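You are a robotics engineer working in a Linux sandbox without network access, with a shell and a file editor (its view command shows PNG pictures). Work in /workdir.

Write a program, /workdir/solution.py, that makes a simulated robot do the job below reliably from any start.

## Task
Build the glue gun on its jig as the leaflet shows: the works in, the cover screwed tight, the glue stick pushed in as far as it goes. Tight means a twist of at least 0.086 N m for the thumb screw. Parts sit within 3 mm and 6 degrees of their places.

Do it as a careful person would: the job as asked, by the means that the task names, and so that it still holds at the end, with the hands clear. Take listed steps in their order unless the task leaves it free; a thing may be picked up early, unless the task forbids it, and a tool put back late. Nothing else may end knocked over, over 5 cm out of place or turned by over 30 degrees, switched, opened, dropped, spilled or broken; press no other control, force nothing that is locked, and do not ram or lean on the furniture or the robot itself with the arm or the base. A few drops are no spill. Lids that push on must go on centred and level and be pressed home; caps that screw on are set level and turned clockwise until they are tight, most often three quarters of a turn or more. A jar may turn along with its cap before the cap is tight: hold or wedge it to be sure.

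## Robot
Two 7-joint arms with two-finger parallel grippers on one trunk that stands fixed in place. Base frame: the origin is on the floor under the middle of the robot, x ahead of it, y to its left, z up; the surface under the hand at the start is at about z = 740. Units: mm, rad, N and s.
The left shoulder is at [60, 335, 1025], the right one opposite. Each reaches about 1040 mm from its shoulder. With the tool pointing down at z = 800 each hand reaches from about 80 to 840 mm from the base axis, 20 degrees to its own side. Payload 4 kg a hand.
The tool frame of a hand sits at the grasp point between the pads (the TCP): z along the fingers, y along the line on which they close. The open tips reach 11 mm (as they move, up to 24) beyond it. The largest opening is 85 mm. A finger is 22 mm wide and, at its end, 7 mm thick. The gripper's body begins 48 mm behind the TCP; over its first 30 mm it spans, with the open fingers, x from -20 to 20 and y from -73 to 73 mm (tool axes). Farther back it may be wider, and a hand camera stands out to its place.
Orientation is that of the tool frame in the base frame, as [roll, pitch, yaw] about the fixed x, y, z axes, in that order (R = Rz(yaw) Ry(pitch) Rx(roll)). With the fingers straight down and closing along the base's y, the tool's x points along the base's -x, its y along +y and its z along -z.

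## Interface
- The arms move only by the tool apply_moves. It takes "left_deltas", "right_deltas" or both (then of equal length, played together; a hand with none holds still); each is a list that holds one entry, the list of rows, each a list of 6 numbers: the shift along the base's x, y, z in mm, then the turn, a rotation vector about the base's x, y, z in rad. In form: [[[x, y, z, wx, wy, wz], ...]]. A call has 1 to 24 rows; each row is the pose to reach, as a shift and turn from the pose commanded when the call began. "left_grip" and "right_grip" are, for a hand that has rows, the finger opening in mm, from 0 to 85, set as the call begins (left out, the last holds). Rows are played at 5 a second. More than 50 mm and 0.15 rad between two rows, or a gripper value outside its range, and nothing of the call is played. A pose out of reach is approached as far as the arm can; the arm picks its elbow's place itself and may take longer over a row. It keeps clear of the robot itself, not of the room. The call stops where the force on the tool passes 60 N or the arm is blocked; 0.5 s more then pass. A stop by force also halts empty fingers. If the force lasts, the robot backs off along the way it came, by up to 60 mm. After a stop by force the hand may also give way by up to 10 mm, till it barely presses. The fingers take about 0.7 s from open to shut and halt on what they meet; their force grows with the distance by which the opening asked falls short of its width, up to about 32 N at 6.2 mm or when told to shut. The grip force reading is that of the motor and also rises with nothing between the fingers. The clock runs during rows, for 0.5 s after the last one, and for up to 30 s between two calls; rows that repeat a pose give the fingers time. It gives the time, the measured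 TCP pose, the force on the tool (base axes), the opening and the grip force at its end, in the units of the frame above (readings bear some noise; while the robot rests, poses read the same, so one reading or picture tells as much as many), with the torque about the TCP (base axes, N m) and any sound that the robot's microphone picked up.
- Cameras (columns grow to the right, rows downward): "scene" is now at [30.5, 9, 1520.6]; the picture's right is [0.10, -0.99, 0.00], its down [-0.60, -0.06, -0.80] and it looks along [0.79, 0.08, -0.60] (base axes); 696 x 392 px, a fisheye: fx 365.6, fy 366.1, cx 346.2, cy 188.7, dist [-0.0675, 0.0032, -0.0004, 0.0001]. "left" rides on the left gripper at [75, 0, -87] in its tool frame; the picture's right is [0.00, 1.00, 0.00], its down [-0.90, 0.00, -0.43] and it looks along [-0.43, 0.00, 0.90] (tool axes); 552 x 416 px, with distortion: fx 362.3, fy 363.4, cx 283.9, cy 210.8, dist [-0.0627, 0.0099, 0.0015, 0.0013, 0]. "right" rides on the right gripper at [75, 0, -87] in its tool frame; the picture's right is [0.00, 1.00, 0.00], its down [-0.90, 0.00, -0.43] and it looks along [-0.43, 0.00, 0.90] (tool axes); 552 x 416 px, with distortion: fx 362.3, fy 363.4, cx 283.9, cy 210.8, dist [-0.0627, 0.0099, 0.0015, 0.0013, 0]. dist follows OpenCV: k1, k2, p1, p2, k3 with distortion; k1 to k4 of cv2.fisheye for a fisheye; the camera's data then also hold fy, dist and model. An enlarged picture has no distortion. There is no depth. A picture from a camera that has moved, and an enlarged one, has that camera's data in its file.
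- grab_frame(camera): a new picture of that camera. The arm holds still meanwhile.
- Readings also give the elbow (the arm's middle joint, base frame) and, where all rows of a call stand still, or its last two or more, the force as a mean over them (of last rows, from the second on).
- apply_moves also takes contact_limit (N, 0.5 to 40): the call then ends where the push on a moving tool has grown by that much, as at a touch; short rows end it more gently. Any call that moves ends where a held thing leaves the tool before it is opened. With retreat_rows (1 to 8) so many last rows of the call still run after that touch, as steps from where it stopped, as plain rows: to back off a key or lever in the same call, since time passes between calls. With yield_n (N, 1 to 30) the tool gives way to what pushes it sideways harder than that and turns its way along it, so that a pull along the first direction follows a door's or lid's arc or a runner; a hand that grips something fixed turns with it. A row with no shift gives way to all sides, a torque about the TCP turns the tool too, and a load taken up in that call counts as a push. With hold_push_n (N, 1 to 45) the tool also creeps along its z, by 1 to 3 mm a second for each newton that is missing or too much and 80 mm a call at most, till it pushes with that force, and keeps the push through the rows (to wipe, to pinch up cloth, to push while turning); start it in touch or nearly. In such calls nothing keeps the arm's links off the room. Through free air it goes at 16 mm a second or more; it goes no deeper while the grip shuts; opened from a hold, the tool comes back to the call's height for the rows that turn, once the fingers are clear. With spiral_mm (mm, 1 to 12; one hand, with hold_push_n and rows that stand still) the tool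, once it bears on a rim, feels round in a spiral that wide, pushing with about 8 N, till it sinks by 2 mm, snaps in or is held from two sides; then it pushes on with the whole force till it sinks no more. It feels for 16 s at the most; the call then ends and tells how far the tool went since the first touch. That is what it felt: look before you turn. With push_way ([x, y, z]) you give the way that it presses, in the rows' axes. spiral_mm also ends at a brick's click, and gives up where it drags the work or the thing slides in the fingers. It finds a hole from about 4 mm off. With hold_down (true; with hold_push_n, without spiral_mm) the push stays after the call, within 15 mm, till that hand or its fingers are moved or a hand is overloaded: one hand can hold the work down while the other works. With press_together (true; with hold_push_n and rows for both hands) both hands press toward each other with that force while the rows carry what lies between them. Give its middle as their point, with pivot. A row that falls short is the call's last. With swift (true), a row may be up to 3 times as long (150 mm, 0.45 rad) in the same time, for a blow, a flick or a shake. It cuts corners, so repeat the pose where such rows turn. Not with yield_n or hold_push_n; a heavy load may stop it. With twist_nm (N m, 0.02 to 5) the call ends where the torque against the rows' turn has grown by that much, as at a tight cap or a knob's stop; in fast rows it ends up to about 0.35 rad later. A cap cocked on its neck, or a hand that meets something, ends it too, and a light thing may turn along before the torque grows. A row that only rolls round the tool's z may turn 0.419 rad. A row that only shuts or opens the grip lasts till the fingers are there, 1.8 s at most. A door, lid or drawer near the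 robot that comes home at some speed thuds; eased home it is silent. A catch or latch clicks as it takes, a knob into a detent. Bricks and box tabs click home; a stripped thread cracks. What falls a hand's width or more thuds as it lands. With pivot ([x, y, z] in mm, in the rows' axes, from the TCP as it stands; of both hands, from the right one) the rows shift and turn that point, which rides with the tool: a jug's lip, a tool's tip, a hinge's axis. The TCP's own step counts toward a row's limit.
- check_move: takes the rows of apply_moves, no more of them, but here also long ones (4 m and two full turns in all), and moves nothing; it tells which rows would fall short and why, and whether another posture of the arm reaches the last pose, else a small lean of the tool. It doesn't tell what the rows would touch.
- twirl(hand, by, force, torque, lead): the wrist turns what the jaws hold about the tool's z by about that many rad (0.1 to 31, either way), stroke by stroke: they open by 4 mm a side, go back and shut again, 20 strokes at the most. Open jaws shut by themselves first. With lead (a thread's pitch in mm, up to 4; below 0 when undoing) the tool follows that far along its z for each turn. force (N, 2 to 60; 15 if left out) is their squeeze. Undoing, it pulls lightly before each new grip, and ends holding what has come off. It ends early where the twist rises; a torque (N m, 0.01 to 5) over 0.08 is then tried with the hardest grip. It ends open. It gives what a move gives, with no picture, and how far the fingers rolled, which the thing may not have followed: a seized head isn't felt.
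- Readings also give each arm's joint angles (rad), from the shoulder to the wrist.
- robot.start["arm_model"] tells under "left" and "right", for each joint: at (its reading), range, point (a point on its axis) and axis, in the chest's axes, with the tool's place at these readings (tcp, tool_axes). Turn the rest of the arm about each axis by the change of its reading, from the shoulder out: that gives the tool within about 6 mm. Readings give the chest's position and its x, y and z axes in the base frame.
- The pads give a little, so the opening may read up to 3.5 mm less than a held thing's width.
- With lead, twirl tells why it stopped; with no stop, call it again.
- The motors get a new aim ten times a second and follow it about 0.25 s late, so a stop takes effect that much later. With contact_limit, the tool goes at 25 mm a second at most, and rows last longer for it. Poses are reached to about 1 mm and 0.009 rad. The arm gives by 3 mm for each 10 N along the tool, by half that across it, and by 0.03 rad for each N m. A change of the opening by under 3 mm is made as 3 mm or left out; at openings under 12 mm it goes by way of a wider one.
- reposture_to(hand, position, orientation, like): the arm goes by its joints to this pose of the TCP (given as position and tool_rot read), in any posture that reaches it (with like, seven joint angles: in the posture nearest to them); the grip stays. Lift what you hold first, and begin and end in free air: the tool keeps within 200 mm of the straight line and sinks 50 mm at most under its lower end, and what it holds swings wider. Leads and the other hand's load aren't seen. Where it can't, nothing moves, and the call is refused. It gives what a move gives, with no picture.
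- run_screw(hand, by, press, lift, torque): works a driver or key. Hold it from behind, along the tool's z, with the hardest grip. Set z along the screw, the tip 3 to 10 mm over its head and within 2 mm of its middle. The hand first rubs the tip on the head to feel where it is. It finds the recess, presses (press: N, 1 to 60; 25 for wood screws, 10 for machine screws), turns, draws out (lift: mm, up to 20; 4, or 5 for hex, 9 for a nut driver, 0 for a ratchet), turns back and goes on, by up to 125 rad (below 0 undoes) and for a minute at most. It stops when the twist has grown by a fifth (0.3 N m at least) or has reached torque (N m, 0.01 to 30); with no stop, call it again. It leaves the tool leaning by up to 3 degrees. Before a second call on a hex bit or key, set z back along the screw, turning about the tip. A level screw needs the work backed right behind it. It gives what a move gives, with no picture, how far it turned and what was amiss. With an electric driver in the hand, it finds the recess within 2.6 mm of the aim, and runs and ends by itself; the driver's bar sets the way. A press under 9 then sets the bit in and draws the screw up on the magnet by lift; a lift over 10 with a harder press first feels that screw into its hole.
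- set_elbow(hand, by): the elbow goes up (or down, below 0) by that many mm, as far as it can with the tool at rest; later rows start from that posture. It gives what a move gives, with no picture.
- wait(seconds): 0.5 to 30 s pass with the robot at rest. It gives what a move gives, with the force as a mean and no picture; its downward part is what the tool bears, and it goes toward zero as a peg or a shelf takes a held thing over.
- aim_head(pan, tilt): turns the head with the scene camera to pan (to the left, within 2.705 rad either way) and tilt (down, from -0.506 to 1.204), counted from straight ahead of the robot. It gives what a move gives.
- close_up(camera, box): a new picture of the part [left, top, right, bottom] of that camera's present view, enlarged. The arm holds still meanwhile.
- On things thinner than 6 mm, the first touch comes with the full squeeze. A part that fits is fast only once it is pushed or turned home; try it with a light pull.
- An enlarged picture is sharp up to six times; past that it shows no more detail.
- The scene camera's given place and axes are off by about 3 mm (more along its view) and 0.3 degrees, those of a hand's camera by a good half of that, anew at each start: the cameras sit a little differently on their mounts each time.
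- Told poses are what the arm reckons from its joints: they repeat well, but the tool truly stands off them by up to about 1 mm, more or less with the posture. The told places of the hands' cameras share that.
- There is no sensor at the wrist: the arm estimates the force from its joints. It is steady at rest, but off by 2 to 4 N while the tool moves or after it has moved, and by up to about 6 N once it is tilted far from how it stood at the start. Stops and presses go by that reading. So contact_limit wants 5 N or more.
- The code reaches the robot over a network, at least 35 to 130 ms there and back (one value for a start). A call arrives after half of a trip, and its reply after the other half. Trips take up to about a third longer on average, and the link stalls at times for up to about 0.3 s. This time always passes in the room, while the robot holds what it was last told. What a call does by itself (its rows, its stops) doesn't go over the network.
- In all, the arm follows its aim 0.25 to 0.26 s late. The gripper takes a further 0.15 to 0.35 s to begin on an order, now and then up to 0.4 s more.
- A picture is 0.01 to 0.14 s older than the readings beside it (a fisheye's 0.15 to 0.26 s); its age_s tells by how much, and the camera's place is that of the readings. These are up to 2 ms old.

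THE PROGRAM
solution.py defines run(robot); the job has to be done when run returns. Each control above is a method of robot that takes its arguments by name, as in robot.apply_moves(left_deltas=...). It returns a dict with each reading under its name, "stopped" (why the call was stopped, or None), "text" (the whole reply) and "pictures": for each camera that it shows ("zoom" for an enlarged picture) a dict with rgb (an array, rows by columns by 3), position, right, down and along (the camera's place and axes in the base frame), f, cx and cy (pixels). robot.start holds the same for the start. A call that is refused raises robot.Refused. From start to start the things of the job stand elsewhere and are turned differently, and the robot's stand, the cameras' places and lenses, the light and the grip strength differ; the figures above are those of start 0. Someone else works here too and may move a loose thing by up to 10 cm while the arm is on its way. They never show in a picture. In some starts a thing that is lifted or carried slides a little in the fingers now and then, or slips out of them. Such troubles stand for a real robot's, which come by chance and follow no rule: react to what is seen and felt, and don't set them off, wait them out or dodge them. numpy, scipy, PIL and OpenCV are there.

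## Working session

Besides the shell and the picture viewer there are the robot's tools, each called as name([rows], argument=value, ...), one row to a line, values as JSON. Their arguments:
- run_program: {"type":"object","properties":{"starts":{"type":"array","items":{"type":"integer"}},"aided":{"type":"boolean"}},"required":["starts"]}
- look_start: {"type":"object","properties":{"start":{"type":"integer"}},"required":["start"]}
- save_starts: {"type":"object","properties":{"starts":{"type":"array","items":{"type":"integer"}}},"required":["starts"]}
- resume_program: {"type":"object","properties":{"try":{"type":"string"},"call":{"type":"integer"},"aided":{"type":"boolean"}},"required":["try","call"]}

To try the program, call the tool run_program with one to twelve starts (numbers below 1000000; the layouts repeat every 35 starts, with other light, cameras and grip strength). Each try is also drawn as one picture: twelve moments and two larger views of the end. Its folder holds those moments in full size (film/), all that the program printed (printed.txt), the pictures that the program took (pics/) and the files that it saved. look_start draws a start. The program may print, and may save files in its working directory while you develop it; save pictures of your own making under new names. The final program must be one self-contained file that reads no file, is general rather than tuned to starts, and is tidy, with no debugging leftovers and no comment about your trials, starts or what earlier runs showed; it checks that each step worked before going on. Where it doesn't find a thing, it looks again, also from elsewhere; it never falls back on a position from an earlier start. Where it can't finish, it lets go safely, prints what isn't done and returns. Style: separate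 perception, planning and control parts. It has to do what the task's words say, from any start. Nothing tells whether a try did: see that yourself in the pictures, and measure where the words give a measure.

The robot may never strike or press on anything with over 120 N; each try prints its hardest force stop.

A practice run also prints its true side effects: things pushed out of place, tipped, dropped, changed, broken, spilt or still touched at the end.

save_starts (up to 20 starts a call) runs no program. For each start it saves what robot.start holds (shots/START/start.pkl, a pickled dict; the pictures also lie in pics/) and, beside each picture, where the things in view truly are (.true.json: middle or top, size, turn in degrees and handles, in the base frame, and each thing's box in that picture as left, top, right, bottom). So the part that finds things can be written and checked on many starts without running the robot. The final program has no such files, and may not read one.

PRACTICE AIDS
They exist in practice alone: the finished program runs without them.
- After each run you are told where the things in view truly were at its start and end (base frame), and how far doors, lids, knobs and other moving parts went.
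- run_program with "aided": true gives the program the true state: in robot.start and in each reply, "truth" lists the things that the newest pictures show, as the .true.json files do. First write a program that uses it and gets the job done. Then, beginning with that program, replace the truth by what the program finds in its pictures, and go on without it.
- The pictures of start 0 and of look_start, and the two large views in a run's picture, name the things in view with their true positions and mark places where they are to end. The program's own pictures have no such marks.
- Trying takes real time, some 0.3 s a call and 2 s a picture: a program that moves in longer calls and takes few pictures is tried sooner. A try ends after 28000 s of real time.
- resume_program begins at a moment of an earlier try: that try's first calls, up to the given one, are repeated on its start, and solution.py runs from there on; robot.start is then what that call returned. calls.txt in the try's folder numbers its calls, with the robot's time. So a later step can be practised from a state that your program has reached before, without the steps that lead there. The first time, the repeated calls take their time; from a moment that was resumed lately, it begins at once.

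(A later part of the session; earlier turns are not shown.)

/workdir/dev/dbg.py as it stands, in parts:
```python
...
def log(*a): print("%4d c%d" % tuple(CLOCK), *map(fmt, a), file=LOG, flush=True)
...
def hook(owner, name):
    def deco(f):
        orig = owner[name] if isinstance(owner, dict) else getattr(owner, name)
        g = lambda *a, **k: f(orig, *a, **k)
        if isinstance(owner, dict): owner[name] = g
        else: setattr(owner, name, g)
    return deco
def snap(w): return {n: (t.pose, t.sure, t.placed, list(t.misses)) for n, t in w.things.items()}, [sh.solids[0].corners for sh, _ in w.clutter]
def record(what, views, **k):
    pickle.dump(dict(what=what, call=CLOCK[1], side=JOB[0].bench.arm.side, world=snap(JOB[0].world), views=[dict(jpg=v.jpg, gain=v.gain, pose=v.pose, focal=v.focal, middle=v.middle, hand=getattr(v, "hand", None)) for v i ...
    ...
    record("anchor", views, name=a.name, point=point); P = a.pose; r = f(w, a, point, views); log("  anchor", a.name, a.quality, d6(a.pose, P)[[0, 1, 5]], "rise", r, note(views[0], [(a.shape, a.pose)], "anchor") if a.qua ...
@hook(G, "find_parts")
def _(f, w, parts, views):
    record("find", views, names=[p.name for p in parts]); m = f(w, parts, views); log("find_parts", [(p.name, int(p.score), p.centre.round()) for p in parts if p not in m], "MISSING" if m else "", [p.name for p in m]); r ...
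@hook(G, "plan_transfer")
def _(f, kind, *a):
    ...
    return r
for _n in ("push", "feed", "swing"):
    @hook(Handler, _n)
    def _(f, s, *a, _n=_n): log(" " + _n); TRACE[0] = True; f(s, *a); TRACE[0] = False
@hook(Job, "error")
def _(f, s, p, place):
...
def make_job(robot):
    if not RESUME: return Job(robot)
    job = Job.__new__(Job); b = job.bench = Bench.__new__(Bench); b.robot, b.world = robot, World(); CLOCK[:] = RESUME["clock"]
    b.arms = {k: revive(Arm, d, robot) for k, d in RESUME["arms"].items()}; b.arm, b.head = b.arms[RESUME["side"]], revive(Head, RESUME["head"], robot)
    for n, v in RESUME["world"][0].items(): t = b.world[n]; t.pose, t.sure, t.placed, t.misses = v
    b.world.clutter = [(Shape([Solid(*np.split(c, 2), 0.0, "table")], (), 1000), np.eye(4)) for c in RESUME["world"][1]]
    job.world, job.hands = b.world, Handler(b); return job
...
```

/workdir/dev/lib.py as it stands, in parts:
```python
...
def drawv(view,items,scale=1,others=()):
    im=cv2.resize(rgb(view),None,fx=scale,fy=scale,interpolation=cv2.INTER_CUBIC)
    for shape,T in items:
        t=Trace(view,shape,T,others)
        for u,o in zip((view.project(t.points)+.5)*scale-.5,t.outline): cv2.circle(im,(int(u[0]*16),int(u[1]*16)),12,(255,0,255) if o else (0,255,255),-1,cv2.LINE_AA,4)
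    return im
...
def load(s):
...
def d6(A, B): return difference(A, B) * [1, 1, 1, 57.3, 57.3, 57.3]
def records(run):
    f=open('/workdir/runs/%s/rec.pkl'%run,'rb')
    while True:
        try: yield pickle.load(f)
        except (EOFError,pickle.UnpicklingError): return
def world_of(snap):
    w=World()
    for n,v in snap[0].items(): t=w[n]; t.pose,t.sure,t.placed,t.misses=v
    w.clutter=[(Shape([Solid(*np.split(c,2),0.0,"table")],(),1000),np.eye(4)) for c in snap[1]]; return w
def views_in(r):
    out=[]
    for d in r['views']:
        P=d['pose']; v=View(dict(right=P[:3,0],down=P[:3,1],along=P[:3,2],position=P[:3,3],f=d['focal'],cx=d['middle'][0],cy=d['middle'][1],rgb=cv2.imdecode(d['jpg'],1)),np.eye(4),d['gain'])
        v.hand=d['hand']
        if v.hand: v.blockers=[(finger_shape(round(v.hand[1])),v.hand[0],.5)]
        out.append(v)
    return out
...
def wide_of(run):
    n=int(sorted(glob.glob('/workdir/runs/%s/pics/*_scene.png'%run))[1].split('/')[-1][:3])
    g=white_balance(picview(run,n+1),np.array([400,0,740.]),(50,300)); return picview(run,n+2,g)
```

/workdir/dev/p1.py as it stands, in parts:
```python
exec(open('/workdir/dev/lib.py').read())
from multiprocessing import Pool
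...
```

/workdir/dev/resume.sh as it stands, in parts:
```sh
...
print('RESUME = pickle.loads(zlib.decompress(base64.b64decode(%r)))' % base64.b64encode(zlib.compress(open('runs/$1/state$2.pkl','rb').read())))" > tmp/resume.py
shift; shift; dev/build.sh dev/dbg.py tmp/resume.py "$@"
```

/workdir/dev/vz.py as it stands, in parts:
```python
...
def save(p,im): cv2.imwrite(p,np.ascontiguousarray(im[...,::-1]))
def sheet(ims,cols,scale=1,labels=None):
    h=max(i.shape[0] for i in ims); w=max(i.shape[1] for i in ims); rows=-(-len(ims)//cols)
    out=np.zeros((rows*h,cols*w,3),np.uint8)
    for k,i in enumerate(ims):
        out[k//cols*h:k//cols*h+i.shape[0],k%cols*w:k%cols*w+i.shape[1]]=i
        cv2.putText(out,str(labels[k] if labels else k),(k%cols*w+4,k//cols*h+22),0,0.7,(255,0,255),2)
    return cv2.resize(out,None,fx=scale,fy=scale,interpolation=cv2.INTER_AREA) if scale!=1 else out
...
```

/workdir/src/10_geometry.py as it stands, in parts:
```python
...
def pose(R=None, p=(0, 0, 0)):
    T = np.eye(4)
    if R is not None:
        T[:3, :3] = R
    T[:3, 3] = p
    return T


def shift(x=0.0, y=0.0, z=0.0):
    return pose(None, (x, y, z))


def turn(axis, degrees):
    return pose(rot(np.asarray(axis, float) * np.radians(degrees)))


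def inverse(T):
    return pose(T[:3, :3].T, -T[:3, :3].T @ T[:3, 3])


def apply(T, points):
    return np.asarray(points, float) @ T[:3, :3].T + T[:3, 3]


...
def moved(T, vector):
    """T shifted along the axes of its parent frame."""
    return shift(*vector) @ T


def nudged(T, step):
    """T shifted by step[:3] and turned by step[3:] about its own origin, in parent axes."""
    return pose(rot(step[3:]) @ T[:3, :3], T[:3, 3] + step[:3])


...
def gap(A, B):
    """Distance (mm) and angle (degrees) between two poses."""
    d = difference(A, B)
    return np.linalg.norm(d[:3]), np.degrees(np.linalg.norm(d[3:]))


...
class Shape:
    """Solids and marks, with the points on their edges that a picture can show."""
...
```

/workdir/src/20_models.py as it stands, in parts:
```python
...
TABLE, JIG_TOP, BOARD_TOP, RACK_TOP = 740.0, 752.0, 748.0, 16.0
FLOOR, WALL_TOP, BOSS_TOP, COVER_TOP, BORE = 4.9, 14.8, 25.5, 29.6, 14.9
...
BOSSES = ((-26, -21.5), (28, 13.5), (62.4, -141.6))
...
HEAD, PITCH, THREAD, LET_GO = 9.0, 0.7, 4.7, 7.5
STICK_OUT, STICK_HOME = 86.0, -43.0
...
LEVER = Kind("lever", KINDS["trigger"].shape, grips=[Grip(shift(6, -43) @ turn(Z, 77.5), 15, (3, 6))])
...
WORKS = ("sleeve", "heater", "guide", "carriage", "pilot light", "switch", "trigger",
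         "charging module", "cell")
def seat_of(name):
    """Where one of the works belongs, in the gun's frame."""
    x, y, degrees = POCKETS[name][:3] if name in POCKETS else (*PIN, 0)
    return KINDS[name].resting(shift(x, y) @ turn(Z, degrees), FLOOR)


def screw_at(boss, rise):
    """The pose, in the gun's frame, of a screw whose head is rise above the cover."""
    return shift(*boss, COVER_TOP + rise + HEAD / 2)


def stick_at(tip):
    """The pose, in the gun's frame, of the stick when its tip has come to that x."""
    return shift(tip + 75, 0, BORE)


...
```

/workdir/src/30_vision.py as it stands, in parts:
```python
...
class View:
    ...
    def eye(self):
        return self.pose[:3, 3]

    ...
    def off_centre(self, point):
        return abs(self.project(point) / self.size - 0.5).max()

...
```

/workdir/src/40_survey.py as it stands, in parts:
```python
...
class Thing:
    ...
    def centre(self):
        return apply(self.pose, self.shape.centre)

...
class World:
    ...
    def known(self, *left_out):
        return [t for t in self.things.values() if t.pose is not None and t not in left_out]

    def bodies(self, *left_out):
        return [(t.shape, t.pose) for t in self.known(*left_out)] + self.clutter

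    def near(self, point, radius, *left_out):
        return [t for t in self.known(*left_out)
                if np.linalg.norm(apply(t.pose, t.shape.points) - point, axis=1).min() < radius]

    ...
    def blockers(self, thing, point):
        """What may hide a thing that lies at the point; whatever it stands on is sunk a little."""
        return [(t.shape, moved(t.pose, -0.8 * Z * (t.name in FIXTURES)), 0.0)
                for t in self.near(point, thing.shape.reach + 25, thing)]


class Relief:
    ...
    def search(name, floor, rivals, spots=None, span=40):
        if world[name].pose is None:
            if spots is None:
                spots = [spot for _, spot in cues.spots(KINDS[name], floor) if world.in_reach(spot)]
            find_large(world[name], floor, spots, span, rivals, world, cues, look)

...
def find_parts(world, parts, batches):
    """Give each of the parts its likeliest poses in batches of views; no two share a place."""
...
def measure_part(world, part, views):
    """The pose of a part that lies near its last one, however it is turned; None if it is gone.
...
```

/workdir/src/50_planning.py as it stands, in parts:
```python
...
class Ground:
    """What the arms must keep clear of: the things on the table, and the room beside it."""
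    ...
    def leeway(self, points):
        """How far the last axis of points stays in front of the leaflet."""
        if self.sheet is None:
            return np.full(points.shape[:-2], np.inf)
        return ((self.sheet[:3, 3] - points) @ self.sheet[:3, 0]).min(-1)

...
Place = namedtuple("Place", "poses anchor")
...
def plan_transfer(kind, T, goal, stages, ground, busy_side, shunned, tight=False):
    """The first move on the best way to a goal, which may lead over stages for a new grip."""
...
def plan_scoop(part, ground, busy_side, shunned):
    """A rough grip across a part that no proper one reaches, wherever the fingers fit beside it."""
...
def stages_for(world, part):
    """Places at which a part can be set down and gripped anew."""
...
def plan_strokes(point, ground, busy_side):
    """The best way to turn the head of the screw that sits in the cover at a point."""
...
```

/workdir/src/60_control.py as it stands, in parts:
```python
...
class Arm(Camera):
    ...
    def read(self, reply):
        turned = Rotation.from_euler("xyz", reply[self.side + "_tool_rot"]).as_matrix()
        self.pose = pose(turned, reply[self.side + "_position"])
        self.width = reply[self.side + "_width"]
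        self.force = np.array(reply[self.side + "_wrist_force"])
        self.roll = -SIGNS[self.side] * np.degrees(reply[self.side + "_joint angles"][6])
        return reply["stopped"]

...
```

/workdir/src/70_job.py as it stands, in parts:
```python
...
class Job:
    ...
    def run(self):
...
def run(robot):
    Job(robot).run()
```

```bash
cd /workdir && python - <<'E'
import re
p='dev/dbg.py'; s=open(p).read()
s=s.replace("list(t.misses)","list(t.guesses)").replace("t.pose, t.sure, t.placed, t.misses = v","t.pose, t.sure, t.placed, t.guesses = v")
a=s.index('@hook(G, "find_parts")'); b=s.index('@hook(G, "plan_transfer")')
s=s[:a]+'''@hook(G, "sightings")
def _(f, w, parts, views): record("find", views, names=[p.name for p in parts]); return f(w, parts, views)
@hook(G, "find_parts")
def _(f, w, parts, batches):
    f(w, parts, batches); sc = lambda T: int(next(s for s, _, P in find_parts.found if P is T))
    log("find_parts", [(p.name, p.centre.round(), [sc(T) for T in p.guesses[:3]]) for p in parts if p.pose is not None], *(["MISSING", p.name] for p in parts if p.pose is None))
@hook(G, "find_large")
def _(f, t, *a): f(t, *a); log("find_large", t.name, [apply(T, t.shape.centre).round() for T in t.guesses] or "MISSING")
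@hook(G, "plan_scoop")
def _(f, *a): p = f(*a); log(" SCOOP", p and (p.side, p.width, p.cost)); return p
'''+s[b:]
s=s.replace('for _n in ("push", "feed", "swing"):','for _n in ("press", "drive", "swing"):')
s+='' 
s=s.replace('''@hook(Job, "error")''','''@hook(Arm, "feel")
def _(f, s, poses, force):
    c = CLOCK[1]; r = f(s, poses, force)
    if CLOCK[1] - c > int(np.ceil(len(poses) / 22)): log("   feel again", CLOCK[1] - c, r, s.force)
    return r
@hook(Job, "error")''')
open(p,'w').write(s)
p='dev/lib.py'; s=open(p).read()
s=s.replace("t.pose,t.sure,t.placed,t.misses=v","t.pose,t.sure,t.placed=v[:3]; t.guesses=[g for g in v[3] if np.shape(g)==(4,4)]")
open(p,'w').write(s)
E
cat > dev/q7.py <<'E'
exec(open('/workdir/dev/lib.py').read())
from multiprocessing import Pool
cv2.setNumThreads(1)
WS=pickle.load(open('/workdir/data/worlds2.pkl','rb'))
def one(s):
    W=World(); msg=[]
    for n,P in WS[s].items():
        if n=='clutter': W.clutter=P
        else: W[n].pose=P
    gun=W['housing'].pose; sh={'left':[],'right':[]}
    def chain(name,goal):
        x=W[name]; out=''; side='left'; t=time.time()
        for i in range(5):
            g=Ground(W,x); stages=stages_for(W,x)
            p=plan_transfer(x.kind,x.pose,Place(goal,None),stages,g,side,sh)
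            if p is None:
                q=plan_scoop(x,g,side,sh); out+=' NONE'+(' scoop%.0f'%q.cost if q else ' NOSCOOP'); break
            tl=lambda T: np.degrees(np.arccos(min(1,-(T@p.grasp)[2,2])))
            out+=' %s%.0f'%(p.side[0].upper(),p.cost); side=p.side; x.pose=p.end
            if p.final: break
        msg.append('%s:%s'%(name[:3],out)+(' %.0fs'%(time.time()-t) if time.time()-t>8 else ''))
    for n in WORKS:
        chain(n,[gun@shift(z=4.5*(n=='cell'))@seat_of(n)])
        W[n].pose=gun@seat_of(n)
    tr=W['trigger']
    chain('cover',[gun@shift(z=COVER_TOP)]); W['cover'].pose=gun@shift(z=COVER_TOP)
    for ang in (6,-6):
        T=gun@seat_of('trigger')@turn(Z,ang); goal=nudged(T,np.r_[0,0,0,0,0,-np.radians(ang*1.4)])
        p=plan_transfer(LEVER,T,Place([goal],None),[],Ground(W,tr),'left',sh,True)
        msg.append('lev %s'%(p and '%s%.0f'%(p.side[0],p.cost)))
    for sc,b in zip(W.screws,BOSSES):
        chain(sc.name,[gun@screw_at(b,LET_GO)]); sc.pose=gun@screw_at(b,0)
        st=plan_strokes(apply(W['cover'].pose,(*b,0)),Ground(W,sc),'left'); msg[-1]+=' [%s %d %d]'%(st.side[0],st.sweep,st.tilt) if st else ' [NONE]'
    chain('stick',[gun@stick_at(x) for x in (STICK_OUT,20,STICK_HOME)])
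    return '%d x%.0f y%.0f '%(s,*gun[:2,3])+'; '.join(msg)
with Pool(2) as p: print(*p.map(one,[int(a) for a in sys.argv[1:]] or list(WS),1),sep='\n')
E
export OMP_NUM_THREADS=1; time python dev/q7.py
```

```text
0 x741 y-28 sle: L3; hea: L7; gui: R5; car: L6; pil: L3; swi: L21 R11; tri: R7; cha: L22 L3; cel: L4; cov: R3; lev l10; lev l3; scr: R24 L13 [l 115 19]; scr: L6 [r 115 19]; scr: L25 L12 [l 170 0]; sti: R4
15 x691 y-78 sle: L2; hea: L5; gui: R3; car: R29 R16 R2; pil: L3; swi: L3; tri: R4; cha: L19 L3; cel: L4; cov: R3; lev l10; lev l3; scr: R13 [r 170 0]; scr: L31 L13 [r 170 0]; scr: R30 R13 [l 170 0]; sti: R2
19 x740 y-127 sle: L15 R2; hea: L14 R5; gui: L15 R3; car: R6; pil: R5; swi: L8; tri: L42 R31 R2; cha: L10; cel: R4; cov: R3; lev r10; lev r4; scr: R24 R12 [r 170 0]; scr: R5 [r 170 0]; scr: R5 [r 170 0]; sti: R3
36 x691 y-78 sle: L2; hea: L3; gui: L16 R3; car: L5; pil: NONE NOSCOOP; swi: L3; tri: R3; cha: L3; cel: L4; cov: R3; lev l10; lev l3; scr: R24 R12 [r 170 0]; scr: R13 [r 170 0]; scr: R5 [l 170 0]; sti: R2
39 x690 y-28 sle: L11; hea: L3; gui: L3; car: L3; pil: L3; swi: L2; tri: L3; cha: R21 R3; cel: L4; cov: R3; lev l10; lev l3; scr: R19 [l 170 0]; scr: L23 L12 [r 170 0]; scr: L5 [l 170 0]; sti: R3
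40 x691 y-28 sle: L16 L1; hea: L3; gui: L16 R3; car: L3; pil: L3; swi: L23 L10; tri: L3; cha: L3; cel: L4; cov: R3; lev l10; lev l3; scr: L22 [l 170 0]; scr: L33 L12 [r 170 0]; scr: L3 [l 170 0]; sti: R3
42 x690 y-29 sle: L1; hea: L3; gui: L3; car: L3; pil: L20; swi: L2; tri: L3; cha: L33 R21 R3; cel: L3; cov: R3; lev l10; lev l3; scr: L25 L12 [l 170 0]; scr: R5 [r 170 0]; scr: R24 L12 [l 170 0]; sti: R2
43 x740 y23 sle: L12; hea: R12; gui: L27 R17 R3; car: L6; pil: L3; swi: L3; tri: L4; cha: L3; cel: L3; cov: R3; lev l10; lev l3; scr: R24 R12 [l 125 10]; scr: R26 R12 [l 90 19]; scr: R23 [l 170 0]; sti: R4
44 x690 y-78 sle: R23 R1; hea: L4; gui: L4; car: R4; pil: L3; swi: L3; tri: R3; cha: L23 L3; cel: L4; cov: R3; lev l9; lev l3; scr: R24 R12 [r 170 0]; scr: R33 R12 [r 170 0]; scr: R33 R12 [l 170 0]; sti: R2
48 x690 y-29 sle: L1; hea: L3; gui: L16 R3; car: L3; pil: L3; swi: L2; tri: L3; cha: L3; cel: L3; cov: R3; lev l9; lev l3; scr: R19 [l 170 0]; scr: L26 L12 [r 170 0]; scr: L4 [l 170 0]; sti: R3
49 x740 y24 sle: L2; hea: L14 L4; gui: L4; car: L5; pil: L3; swi: L2; tri: L3; cha: L3; cel: L3; cov: R3; lev l9; lev l3; scr: L12 [l 170 0]; scr: L5 [l 90 19]; scr: L27 R13 [l 170 0]; sti: R5
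57 x741 y-28 sle: L2; hea: L5; gui: L16 R3; car: L6; pil: L3; swi: L21 R12; tri: L5; cha: L26 L3; cel: L4; cov: R3; lev l10; lev l3; scr: R13 [l 115 19]; scr: L6 [r 115 19]; scr: R4 [l 170 0]; sti: R4
real	1m53.525s
user	3m35.957s
sys	0m4.478s
```

```bash
cd /workdir && cat > dev/q13.py <<'E'
exec(open('/workdir/dev/lib.py').read())
WS=pickle.load(open('/workdir/data/worlds2.pkl','rb'))
W=World()
for n,P in WS[36].items():
    if n=='clutter': W.clutter=P
    else: W[n].pose=P
x=W['pilot light']; print(x.pose,x.centre)
print([(t.name,t.centre.round()) for t in W.near(x.centre,60,x)], W['leaflet'].pose)
g=Ground(W,x); print(g.leeway(x.centre[None]), g.middle)
V,T=load(36); print([t for t in T if 'pilot' in t['name']])
v=min(V[1:5],key=lambda v:v.off_centre(x.centre)); im=drawv(v,[(x.shape,x.pose)],2); cv2.imwrite('/workdir/tmp/a.png',im[...,::-1])
E
OMP_NUM_THREADS=1 python dev/q13.py
```

```text
[[  0.      0.571  -0.821 556.674]
 [ -0.      0.821   0.571 423.849]
 [  1.     -0.      0.    745.5  ]
 [  0.      0.      0.      1.   ]] [553.476 426.074 745.5  ]
[] [[  1.     -0.023   0.    797.136]
 [  0.023   1.      0.    -57.737]
 [ -0.      0.      1.    740.144]
 [  0.      0.      0.      1.   ]]
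201.91307113929685 [628.576 -69.963 751.757]
[{'name': 'pilot light module', 'centre': [723.0, 200.0, 761.0], 'size': [11.0, 11.0, 27.0], 'yaw': -95.0, 'tilt': 0, 'foot_top_z': [748.0, 775.0]}]
```

```bash
cd /workdir && cat > dev/q14.py <<'E'
exec(open('/workdir/dev/lib.py').read())
from multiprocessing import Pool
cv2.setNumThreads(1)
def one(run):
    out=[]; sh={'left':[],'right':[]}; n=0
    for r in records(run):
        if r['what']=='noplan' and n<3:
            W=world_of(r['world']); n+=1
            x=min([t for t in W.known() if t.kind.name==r['name']] or [None],key=lambda t: t and gap(t.pose,r['T'])[0])
            if x is None: out.append('%s c%d %s'%(run,r['call'],r['name'])); continue
            gun=W['housing'].pose
            goal=r['goal'] if x.kind.name not in('screw','stick') else [moved(r['goal'][0],Z*(JIG_TOP+COVER_TOP+LET_GO+4.5-r['goal'][0][2,3]))] if x.kind.name=='screw' else [gun@stick_at(k) for k in (STICK_OUT,20,STICK_HOME)]
            g=Ground(W,x); p=plan_transfer(x.kind,x.pose,Place(goal,None),stages_for(W,x),g,'left',sh); q=plan_scoop(x,g,'left',sh)
            out.append('%s c%d %s at %s up %s plan %s scoop %s'%(run,r['call'],x.name,x.centre.round(),x.pose[2,:3].round(2),p and (p.side,p.width,round(p.cost),p.final),q and (q.side,q.width,round(q.cost))))
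    return '\n'.join(out)
with Pool(2) as p: print(*[x for x in p.map(one,[os.path.basename(d) for d in sorted(glob.glob('/workdir/runs/038_*'))],1) if x],sep='\n')
E
OMP_NUM_THREADS=1 python dev/q14.py; cat dev/q9.py; cat dev/q10.py dev/q11.py dev/q12.py
```

```text
038_start0 c806 screw 3 at [ 677. -588.  748.] up [ 0.    0.38 -0.93] plan None scoop None
038_start0 c806 screw 3 at [ 677. -588.  748.] up [ 0.    0.38 -0.93] plan None scoop None
038_start0 c811 screw 3 at [ 670. -585.  748.] up [0. 1. 0.] plan None scoop None
038_start19 c788 screw 3 at [ 798. -413.  751.] up [0. 1. 0.] plan None scoop None
038_start19 c788 screw 3 at [ 798. -413.  751.] up [0. 1. 0.] plan None scoop None
038_start19 c812 screw 3 at [ 798. -413.  751.] up [0. 1. 0.] plan None scoop None
038_start2 c318 screw 1 at [ 459. -260.  752.] up [-0. -0. -1.] plan ('left', np.float64(3.8), 29, np.False_) scoop ('right', np.float64(16.0), 7)
038_start2 c318 screw 1 at [ 459. -260.  752.] up [-0. -0. -1.] plan ('left', np.float64(3.8), 29, np.False_) scoop ('right', np.float64(16.0), 7)
038_start2 c322 screw 1 at [ 459. -260.  752.] up [ 0. -0. -1.] plan ('left', np.float64(3.8), 29, np.False_) scoop ('right', np.float64(16.0), 7)
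038_start6 c379 screw 1 at [741. -65. 748.] up [0. 1. 0.] plan None scoop None
038_start6 c379 screw 1 at [741. -65. 748.] up [0. 1. 0.] plan None scoop None
038_start6 c383 screw 1 at [743. -63. 744.] up [-0.  1.  0.] plan None scoop None
exec(open('/workdir/dev/lib.py').read())
from multiprocessing import Pool
cv2.setNumThreads(1)
def one(s):
    if isinstance(s,str): wide=wide_of(s)
    else:
        V,T=load(s); wide=V[0]
    cues=Cues(wide,wide.cast(wide.middle,TABLE),4.0); k=KINDS['cover']; t=time.time()
    found=sorted([(sc,T) for x in (520,700) for y in (-380,-130,120) for sc,T in match(k,[cues],np.array([x,y,755.]),128,[BOARD_TOP],attitudes(k,cues.cell))],key=lambda i:-i[0])
    out=[]
    for sc,T in found:
        c=apply(T,k.shape.centre)
        if all(np.linalg.norm(c-o)>30 or abs(wrapped(y-np.degrees(np.arctan2(T[1,0],T[0,0]))))>20 for _,o,y in out): out.append((sc,c,np.degrees(np.arctan2(T[1,0],T[0,0]))))
    return '%s %.1fs '%(s,time.time()-t)+' | '.join('%.0f (%.0f %.0f) %.0f'%(sc,*c[:2],y) for sc,c,y in out[:5])
with Pool(2) as p: print(*p.map(one,['037_start%d'%s for s in (2,6,14,0,4,8)]+list(datafiles()),1),sep='\n')
exec(open('/workdir/dev/lib.py').read())
cv2.setNumThreads(1)
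plate=Shape([box((-123,107),(-172,48),(-12,0),"slate",2.2)],(),4.0)
peg=Shape([rod((0,0,6), (0,0, 8), 10, "steel",.5, sides=24)],(),1.)
P=list(PEGS); P[5]=(-39,27); res={}
for s in (2,6,14,4,8):
  for R in [r for r in records('037_start%d'%s) if r['what']=='anchor' and r['name']=='jig'][:2]:
    W=world_of(R['world']); V=views_in(R); cov=W['cover']; 
    C=fit(cov.shape,cov.pose,V,(3,3,3,.01,.01,.02),FAR_REACHES,(),.4); oth=[(cov.shape,C,.5),(W['housing'].shape,C@shift(z=-COVER_TOP),.5)]
    J=fit(plate,C@shift(z=-COVER_TOP),V,(2,2,2,.001,.001,.02),FAR_REACHES,oth,.4)
    for i,p in enumerate(P):
        T=fit(peg,J@shift(*p),V,(2,2,.3,1e-4,1e-4,1e-4),NEAR_REACHES,oth,.1); e=evidence(peg,T,V,oth)
        if e[1]>6: res.setdefault(i,[]).append((inverse(J)@T)[:3,3])
for i in sorted(res): print(P[i],len(res[i]),np.median(res[i],0).round(1),np.std(res[i],0).round(1))
exec(open('/workdir/dev/lib.py').read())
cv2.setNumThreads(1); ims=[]
for s in (2,6,14,0,4,8):
    R=[r for r in records('037_start%d'%s) if r['what']=='find'][0]
    W=world_of(R['world']); V=views_in(R); k=KINDS['stick']; T=W['right board'].pose@shift(0,111,15.5); c0=T[:3,3]
    v=min(V,key=lambda v:v.off_centre(c0)); parts=[W[n] for n in R['names']]; bodies=W.bodies(*parts)
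    hiding=[(t.shape,t.pose,-1.0) for t in W.known(*parts) if t.name in ("leaflet","cover","housing")]
    c=Cues(v,v.cast(v.size/2,BOARD_TOP),1.2,bodies)
    P=match(k,[c],c0,12,[760],attitudes(k,c.cell))[0][1]; P=fit(k.shape,P,[v],(2,2,.01,1e-4,1e-4,.1),(2,1.5,1,1))
    find_parts(W,[W['stick']],V)
    print(s,'votes',c.votes(k.shape,P,hiding).item(),(P-T)[:3,3],evidence(k.shape,P,[v]),[(int(sc),Q[:3,3].round()) for sc,_,Q in sorted(find_parts.found,key=lambda i:-i[0])[:3]])
    x,y=v.project(c0).astype(int); crop=lambda im:np.pad(im,((200,200),(200,200),(0,0)))[y+140:y+260,x:x+400]
    w=cv2.resize(c.colours['white'],tuple(v.size)); ims.append(np.hstack([crop(rgb(v)),crop((np.dstack([w]*3)*255).astype(np.uint8))]))
cv2.imwrite('/workdir/tmp/a.png',cv2.resize(np.vstack(ims),None,fx=1.5,fy=1.5)[...,::-1])
exec(open('/workdir/dev/lib.py').read())
cv2.setNumThreads(1); ims=[]
nose=Shape(KINDS['heater'].shape.solids[1:],(),1.2)
for s in (6,2,14,0,4,8):
  for r in [r for r in records('037_start%d'%s) if r['what']=='part' and r['name']=='heater'][:2]:
    W=world_of(r['world']); x=W['heater']; V=views_in(r); O=W.blockers(x,x.centre); T=measure_part(W,x,V)
    F=flattened(x.kind,T); F2=fit(x.shape,F,V,(1,1,1,1e-3,1e-3,.05),(.6,.4,.3),O,.4)
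    N=fit(nose,F,V,(2,2,2,1e-3,1e-3,.1),NEAR_REACHES,O+[(Shape(x.shape.solids[:1]),F,0)],.4)
    print(s,T[2,:3].round(2),*['%.2f/%.0f'%evidence(x.shape,P,V,O) for P in (T,F,F2,N)],d6(T,N)[[0,1,2,5]].round(1),d6(F2,N)[[0,1,2,5]].round(1),'nose %.2f/%.0f'%evidence(nose,N,V,O))
```

```bash
cd /workdir && cat > dev/q15.py <<'E'
exec(open('/workdir/dev/lib.py').read())
R=[r for r in records('038_start6') if r['what']=='noplan']; r=R[-1]; W=world_of(r['world'])
for t in W.known(): print(t.name,t.centre.round(),round(np.degrees(np.arctan2(t.pose[1,0],t.pose[0,0]))))
P=[p for p in records('038_start6') if p['what']=='part' and p['call']<=r['call']][-1]; V=views_in(P); x=W['screw 1']
ims=[drawv(v,[(x.shape,x.pose)]) for v in V]+[drawv(wide_of('038_start6'),[(Shape(a.solids,(),4),b) if a.reach>50 else (a,b) for a,b in W.bodies()])]
vz.save('/workdir/tmp/a.png',vz.sheet(ims,3,1,list('abc')))
E
OMP_NUM_THREADS=1 python dev/q15.py; cat shots/6/pics/000_scene.true.json | python -c "
import json,sys
for t in json.load(sys.stdin): print(t.get('name'),t.get('centre'),t.get('yaw'),t.get('size'))" 2>&1 | head -40
```

```text
jig [678.  81. 750.] -89
housing [674.  74. 765.] -89
leaflet [923.  50. 872.] -1
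left board [679. 311. 748.] -90
right board [707.  63. 752.] 90
sleeve [740. 102. 767.] 91
heater [740. 150. 767.] -89
guide [741.  20. 767.] 91
carriage [740.  69. 767.] 91
pilot light [720.  50. 770.] 2
switch [717.  26. 771.] 91
trigger [688.  73. 764.] -92
charging module [620.  14. 766.] 101
cell [668.  23. 766.] 11
cover [674.  74. 774.] -89
stick [818.  99. 768.] 90
screw 1 [743. -63. 744.] -133
screw 2 [ 643. -510.  768.] 57
screw 3 [ 646. -518.  748.] 95
Traceback (most recent call last):
  File "<string>", line 3, in <module>
    for t in json.load(sys.stdin): print(t.get('name'),t.get('centre'),t.get('yaw'),t.get('size'))
                                         ^^^^^
AttributeError: 'str' object has no attribute 'get'
```

View /workdir/tmp/a.png

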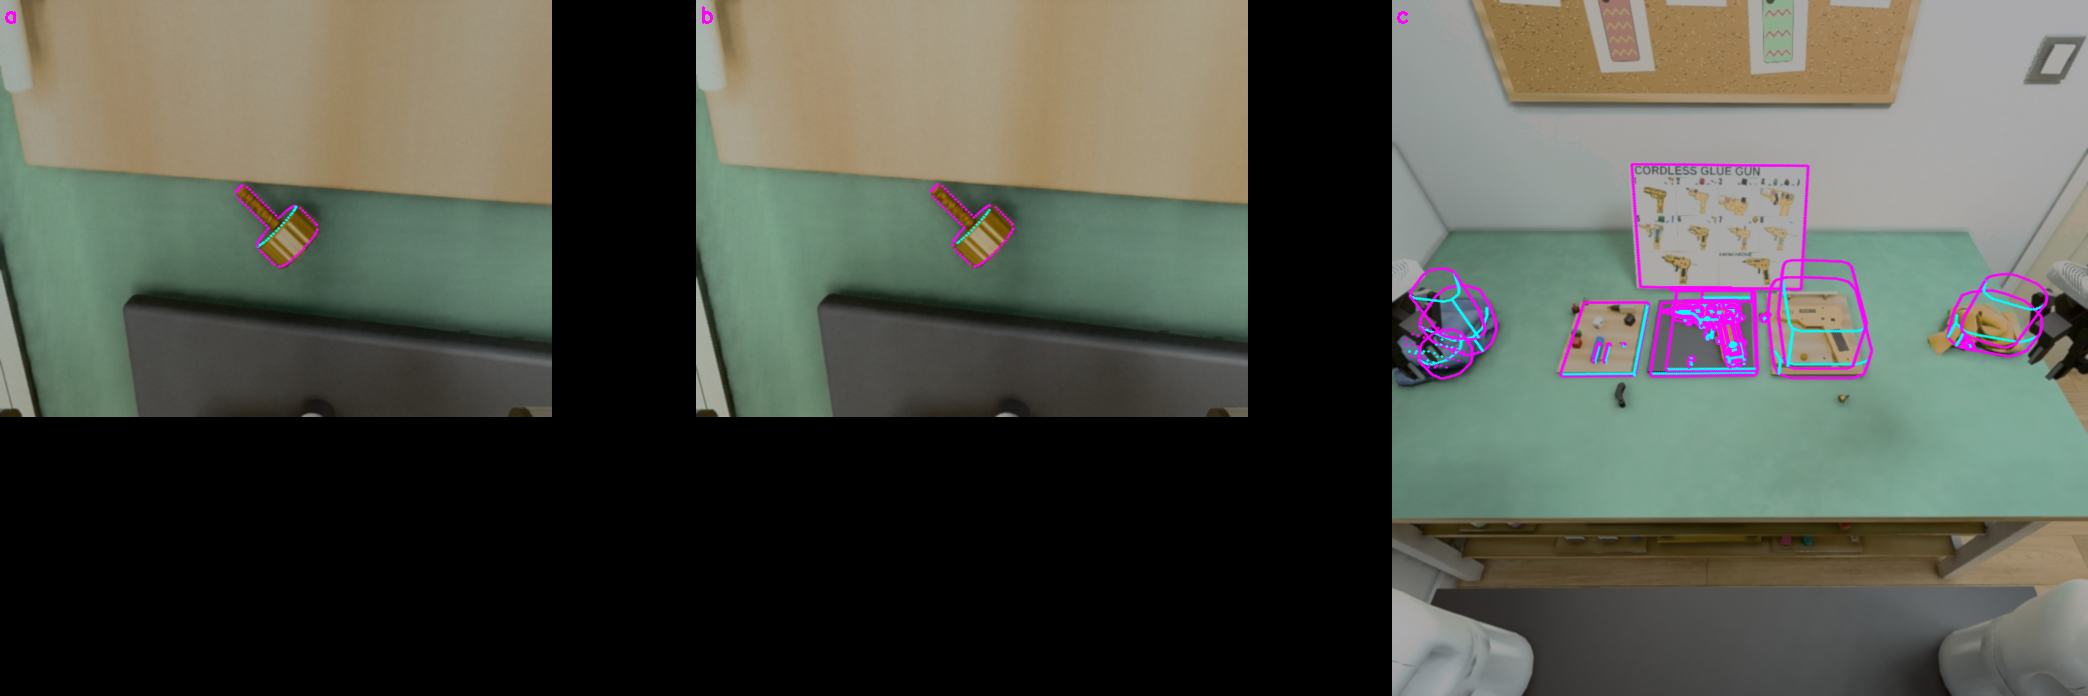

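```bash
cd /workdir && cat > dev/q16.py <<'E'
exec(open('/workdir/dev/lib.py').read())
from multiprocessing import Pool
import re
cv2.setNumThreads(1)
names=sys.argv[2].split(','); pat=sys.argv[1]
def one(run):
    out=[]; L=open('/workdir/runs/%s/log.txt'%run).read().split('\n'); seen={}
    for r in records(run):
        if r['what']=='part' and r['name'].split()[0] in names:
            W=world_of(r['world']); x=W[r['name']]
            if not W['cover'].placed and x.name=='trigger' and 'all' not in names: continue
            seen[x.name]=seen.get(x.name,0)+1
            if seen[x.name]>7: continue
            old=[l for l in L if ' c%d '%r['call'] in l and 'measure' in l][0]; m=re.search(r'(ok|NOTFOUND) \((.*?)\) at \[(.*?)\]',old)
            t=time.time(); T=measure_part(W,x,views_in(r)); c=None if T is None else apply(T,x.shape.centre)
            same=(T is None)==(m[1]!='ok') and (T is None or np.abs(c-np.array(m[3].split(),float)).max()<1)
            g=inverse(W['housing'].pose)
            if not same or T is None or x.quality[0]<.5: out.append('%s c%d %s old %s (%s) %s | new %s %s %s %.0fs'%(run[4:],r['call'],x.name,m[1],m[2],apply(g,np.array(m[3].split(),float)).round(1),np.round(x.quality,2),None if T is None else apply(g,c).round(1),None if T is None else T[2,:3].round(2),time.time()-t))
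    return '\n'.join(out+['%s %s'%(run,seen)])
with Pool(2) as p: print(*[x for x in p.map(one,[os.path.basename(d) for d in sorted(glob.glob('/workdir/runs/'+pat))],1) if x],sep='\n')
E
time OMP_NUM_THREADS=1 python dev/q16.py '038_*' screw,stick,trigger
```

```text
start0 c401 screw 1 old NOTFOUND (0.16 0.30 True) [ -32.2 -311.3   -0.5] | new [0.16 0.   1.  ] None None 0s
start0 c673 screw 3 old ok (0.30 0.75 True) [590.7 -96.4  11. ] | new [0.3  0.75 1.  ] None None 0s
start0 c679 screw 3 old ok (0.30 0.92 True) [582.4 -92.9  21.3] | new [0.29 0.91 1.  ] None None 0s
start0 c686 screw 3 old NOTFOUND (0.30 0.72 True) [582.4 -92.9  21.3] | new [0.3  0.72 1.  ] [567.5 -87.8   4.5] [ 0.  1. -0.] 0s
start0 c704 screw 3 old NOTFOUND (0.29 0.98 True) [590.  -93.6  -4. ] | new [0.28 0.97 1.  ] None None 0s
start0 c722 screw 3 old NOTFOUND (0.29 0.87 True) [577. -96.  -4.] | new [0.28 1.   1.  ] None None 0s
start0 c740 screw 3 old NOTFOUND (0.28 0.95 True) [529.3 -89.5  -4. ] | new [0.28 0.95 1.  ] None None 0s
start0 c759 screw 3 old ok (0.35 0.80 True) [551.9 -60.2   8.2] | new [0.36 0.8  1.  ] [551.8 -60.3   8.3] [-0. -0.  1.] 0s
038_start0 {'screw 1': 6, 'screw 2': 4, 'screw 3': 20}
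start14 c456 screw 1 old NOTFOUND (0.29 0.30 True) [ 247.5 -219.3   -4. ] | new [0.19 0.   1.  ] None None 0s
start14 c938 trigger old ok (0.50 1.09 True) [ -2.6 -53.3  12.9] | new [0.4  1.11 0.  ] [ -1.9 -53.1  13. ] [-0.01  0.05  1.  ] 1s
start14 c947 trigger old NOTFOUND (0.17 0.87 True) [  1.1 -52.7  13.9] | new [0.35 0.99 0.  ] [ -1.7 -53.   12.4] [-0.01  0.05  1.  ] 1s
start14 c960 trigger old ok (0.37 0.64 True) [  26.3 -119.3    6.1] | new [0.26 0.45 1.  ] None None 2s
038_start14 {'screw 1': 6, 'screw 2': 3, 'screw 3': 4, 'stick': 5, 'trigger': 3}
038_start15 {}
start19 c550 screw 1 old NOTFOUND (0.20 0.30 True) [-129.  -309.2   -4. ] | new [0.21 0.   1.  ] None None 0s
start19 c770 screw 3 old NOTFOUND (0.51 0.30 True) [294.2  53.2   8. ] | new [0.45 0.   1.  ] None None 0s
start19 c788 screw 3 old ok (0.63 0.30 False) [285.2  61.3  -1.3] | new [0.64 0.   0.  ] None None 0s
start19 c793 screw 3 old NOTFOUND (0.41 0.30 True) [285.2  61.3  -1.3] | new [0.44 0.   1.  ] None None 0s
start19 c812 screw 3 old ok (0.64 0.30 False) [285.1  61.5  -1.2] | new [0.64 0.   0.  ] None None 0s
start19 c817 screw 3 old NOTFOUND (0.46 0.30 True) [285.1  61.5  -1.2] | new [0.47 0.   1.  ] None None 0s
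start19 c836 screw 3 old ok (0.64 0.30 False) [285.   61.7  -1.1] | new [0.64 0.   0.  ] None None 0s
start19 c841 screw 3 old NOTFOUND (0.49 0.30 True) [285.   61.7  -1.1] | new [0.52 0.   1.  ] None None 0s
038_start19 {'screw 1': 5, 'screw 2': 3, 'screw 3': 28}
start2 c300 screw 1 old NOTFOUND (0.27 0.30 True) [ 266.  -190.7   -0.5] | new [0.28 0.   1.  ] None None 0s
038_start2 {'screw 1': 15}
start4 c868 stick old ok (0.73 1.12 False) [35.9  1.3 14.6] | new [0.79 0.97 0.  ] [93.  -0.1 11.5] [-0.12 -0.    0.99] 2s
start4 c880 stick old ok (0.73 0.95 False) [40.4  1.2 14.6] | new [0.81 0.97 0.  ] [86.6 -0.1 12. ] [-0.13 -0.    0.99] 2s
start4 c891 stick old ok (0.74 0.93 False) [42.6  1.1 14.2] | new [0.8  0.94 0.  ] [92.3  0.5 11.5] [-0.13  0.    0.99] 2s
start4 c902 stick old ok (0.73 1.17 False) [35.2  0.7 14.5] | new [0.8  0.97 0.  ] [92.6  0.4 11.4] [-0.13 -0.    0.99] 2s
038_start4 {'screw 1': 11, 'screw 2': 3, 'screw 3': 4, 'stick': 6}
start6 c340 screw 1 old NOTFOUND (0.17 0.30 True) [ 296.1 -240.7   -4. ] | new [0.15 0.   1.  ] None None 0s
start6 c359 screw 1 old NOTFOUND (0.44 0.51 True) [138.7 -22.   20. ] | new [0.4  0.38 1.  ] None None 1s
start6 c379 screw 1 old ok (0.62 0.92 False) [139.2  -0.6  -2.7] | new [0.62 0.91 0.  ] [140.   -1.   -0.8] [ 0.  1. -0.] 0s
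038_start6 {'screw 1': 4}
038_start8 {'screw 1': 14}
real	0m45.748s
user	1m17.153s
sys	0m0.421s
```

```bash
cd /workdir && cat > dev/q17.py <<'E'
exec(open('/workdir/dev/lib.py').read())
cv2.setNumThreads(1); ims=[]; labs=[]
for a in sys.argv[1:]:
    run,c=a.split(':'); run=glob.glob('/workdir/runs/'+run)[0].split('/')[-1]
    r=[r for r in records(run) if r['what']=='part' and r['call']==int(c)][0]
    W=world_of(r['world']); x=W[r['name']]; V=views_in(r); T=measure_part(W,x,V); print(a,x.quality,None if T is None else d6(inverse(W['housing'].pose)@T,np.eye(4)))
    for v in V: ims.append(drawv(v,[] if T is None else [(x.shape,T)],1,W.blockers(x,x.centre))); labs.append(a)
vz.save('/workdir/tmp/a.png',vz.sheet(ims,4,.9,labs))
E
OMP_NUM_THREADS=1 python dev/q17.py 038_start4:868 038_start4:902 038_start14:938 038_start14:947; grep -n "stick" runs/038_start4/log.txt | tail -20; ls runs/038_start4 | grep -v '^n\|^state'
```

```text
038_start4:868 (np.float64(0.790231603447114), np.float64(0.9696328639984131), False) [93.017 -0.125 11.479  0.012  7.126 -0.198]
038_start4:902 (np.float64(0.8041479094621587), np.float64(0.9726594686508179), False) [92.575  0.38  11.431 -0.049  7.512  0.746]
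038_start14:938 (np.float64(0.39935915004956485), np.float32(1.110612), False) [ -4.182 -31.067  14.148   2.916   0.661  -7.25 ]
038_start14:947 (np.float64(0.35152068130632314), np.float32(0.9860346), False) [ -4.116 -30.922  13.529   2.936   0.667  -6.842]
4:  36 c35 find_parts ((sleeve 91 [682. 318. 749.]) (heater 85 [732. 202. 758.]) (guide 89 [651. 155. 758.]) (carriage 43 [680. 204. 759.]) (pilot light 37 [700. 260. 761.]) (switch 84 [531. 246. 762.]) (trigger 88 [475. 100. 748.]) (charging module 87 [540. 310. 745.]) (cell 130 [500. 176. 757.]) (stick 244 [ 759. -274.  764.]) (screw 1 70 [ 492. -369.  748.]) (screw 2 50 [ 548. -208.  761.]) (screw 3 49 [ 536. -171.  748.]))  ()
304:1679 c833 == the glue stick
305:1690 c838   measure stick ok (0.67 0.95 False) at [ 755.4 -274.8  762.9] moved [-3.2 -0.9 -0.6] up (0.00 -0.00 1.00) (n145 n146)
306:1690 c838  plan stick (right 7 final 1.95 15 0) 0.8s
315:1725 c855   measure stick ok (0.81 1.14 False) at [ 688.9 -126.5  764.2] moved [-0.3  0.4 -2.5] up (-0.06 0.00 1.00) (n148 n149)
316:1725 c855   error stick ([23.3 -0.2 -2.7] [ 0.   3.6 -0.2]) 
325:1752 c868   measure stick ok (0.73 1.12 False) at [690.9 -62.7 766.6] moved [ 1.3 -2.9 -0.3] up (-0.07 0.00 1.00) (n150 n151)
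326:1752 c868   error stick ([-39.1   1.3  -0.3] [ 0.   3.8 -1.1]) 
335:1775 c880   measure stick ok (0.73 0.95 False) at [691.2 -66.9 766.6] moved [ 1.3 -7.5 -0.3] up (0.08 -0.00 1.00) (n152 n153)
336:1775 c880   error stick ([-34.5   1.2  -0.3] [ 0.   4.7 -1.1]) 
345:1797 c891   measure stick ok (0.74 0.93 False) at [690.9 -69.1 766.2] moved [ 1.1 -9.6 -0.7] up (0.08 -0.00 1.00) (n154 n155)
346:1797 c891   error stick ([-32.4   1.1  -0.7] [ 0.   4.6 -0.1]) 
355:1819 c902   measure stick ok (0.73 1.17 False) at [690.7 -61.5 766.5] moved [ 0.7 -2.1 -0.4] up (-0.06 -0.00 1.00) (n156 n157)
356:1819 c902   error stick ([-39.9   0.7  -0.4] [ 0.   3.4 -0.2]) 
357:1819 c902 TROUBLE the stick does not go home
calls.txt
film
film.png
log.txt
pics
printed.txt
rec.pkl
solution.py
trace.txt
```

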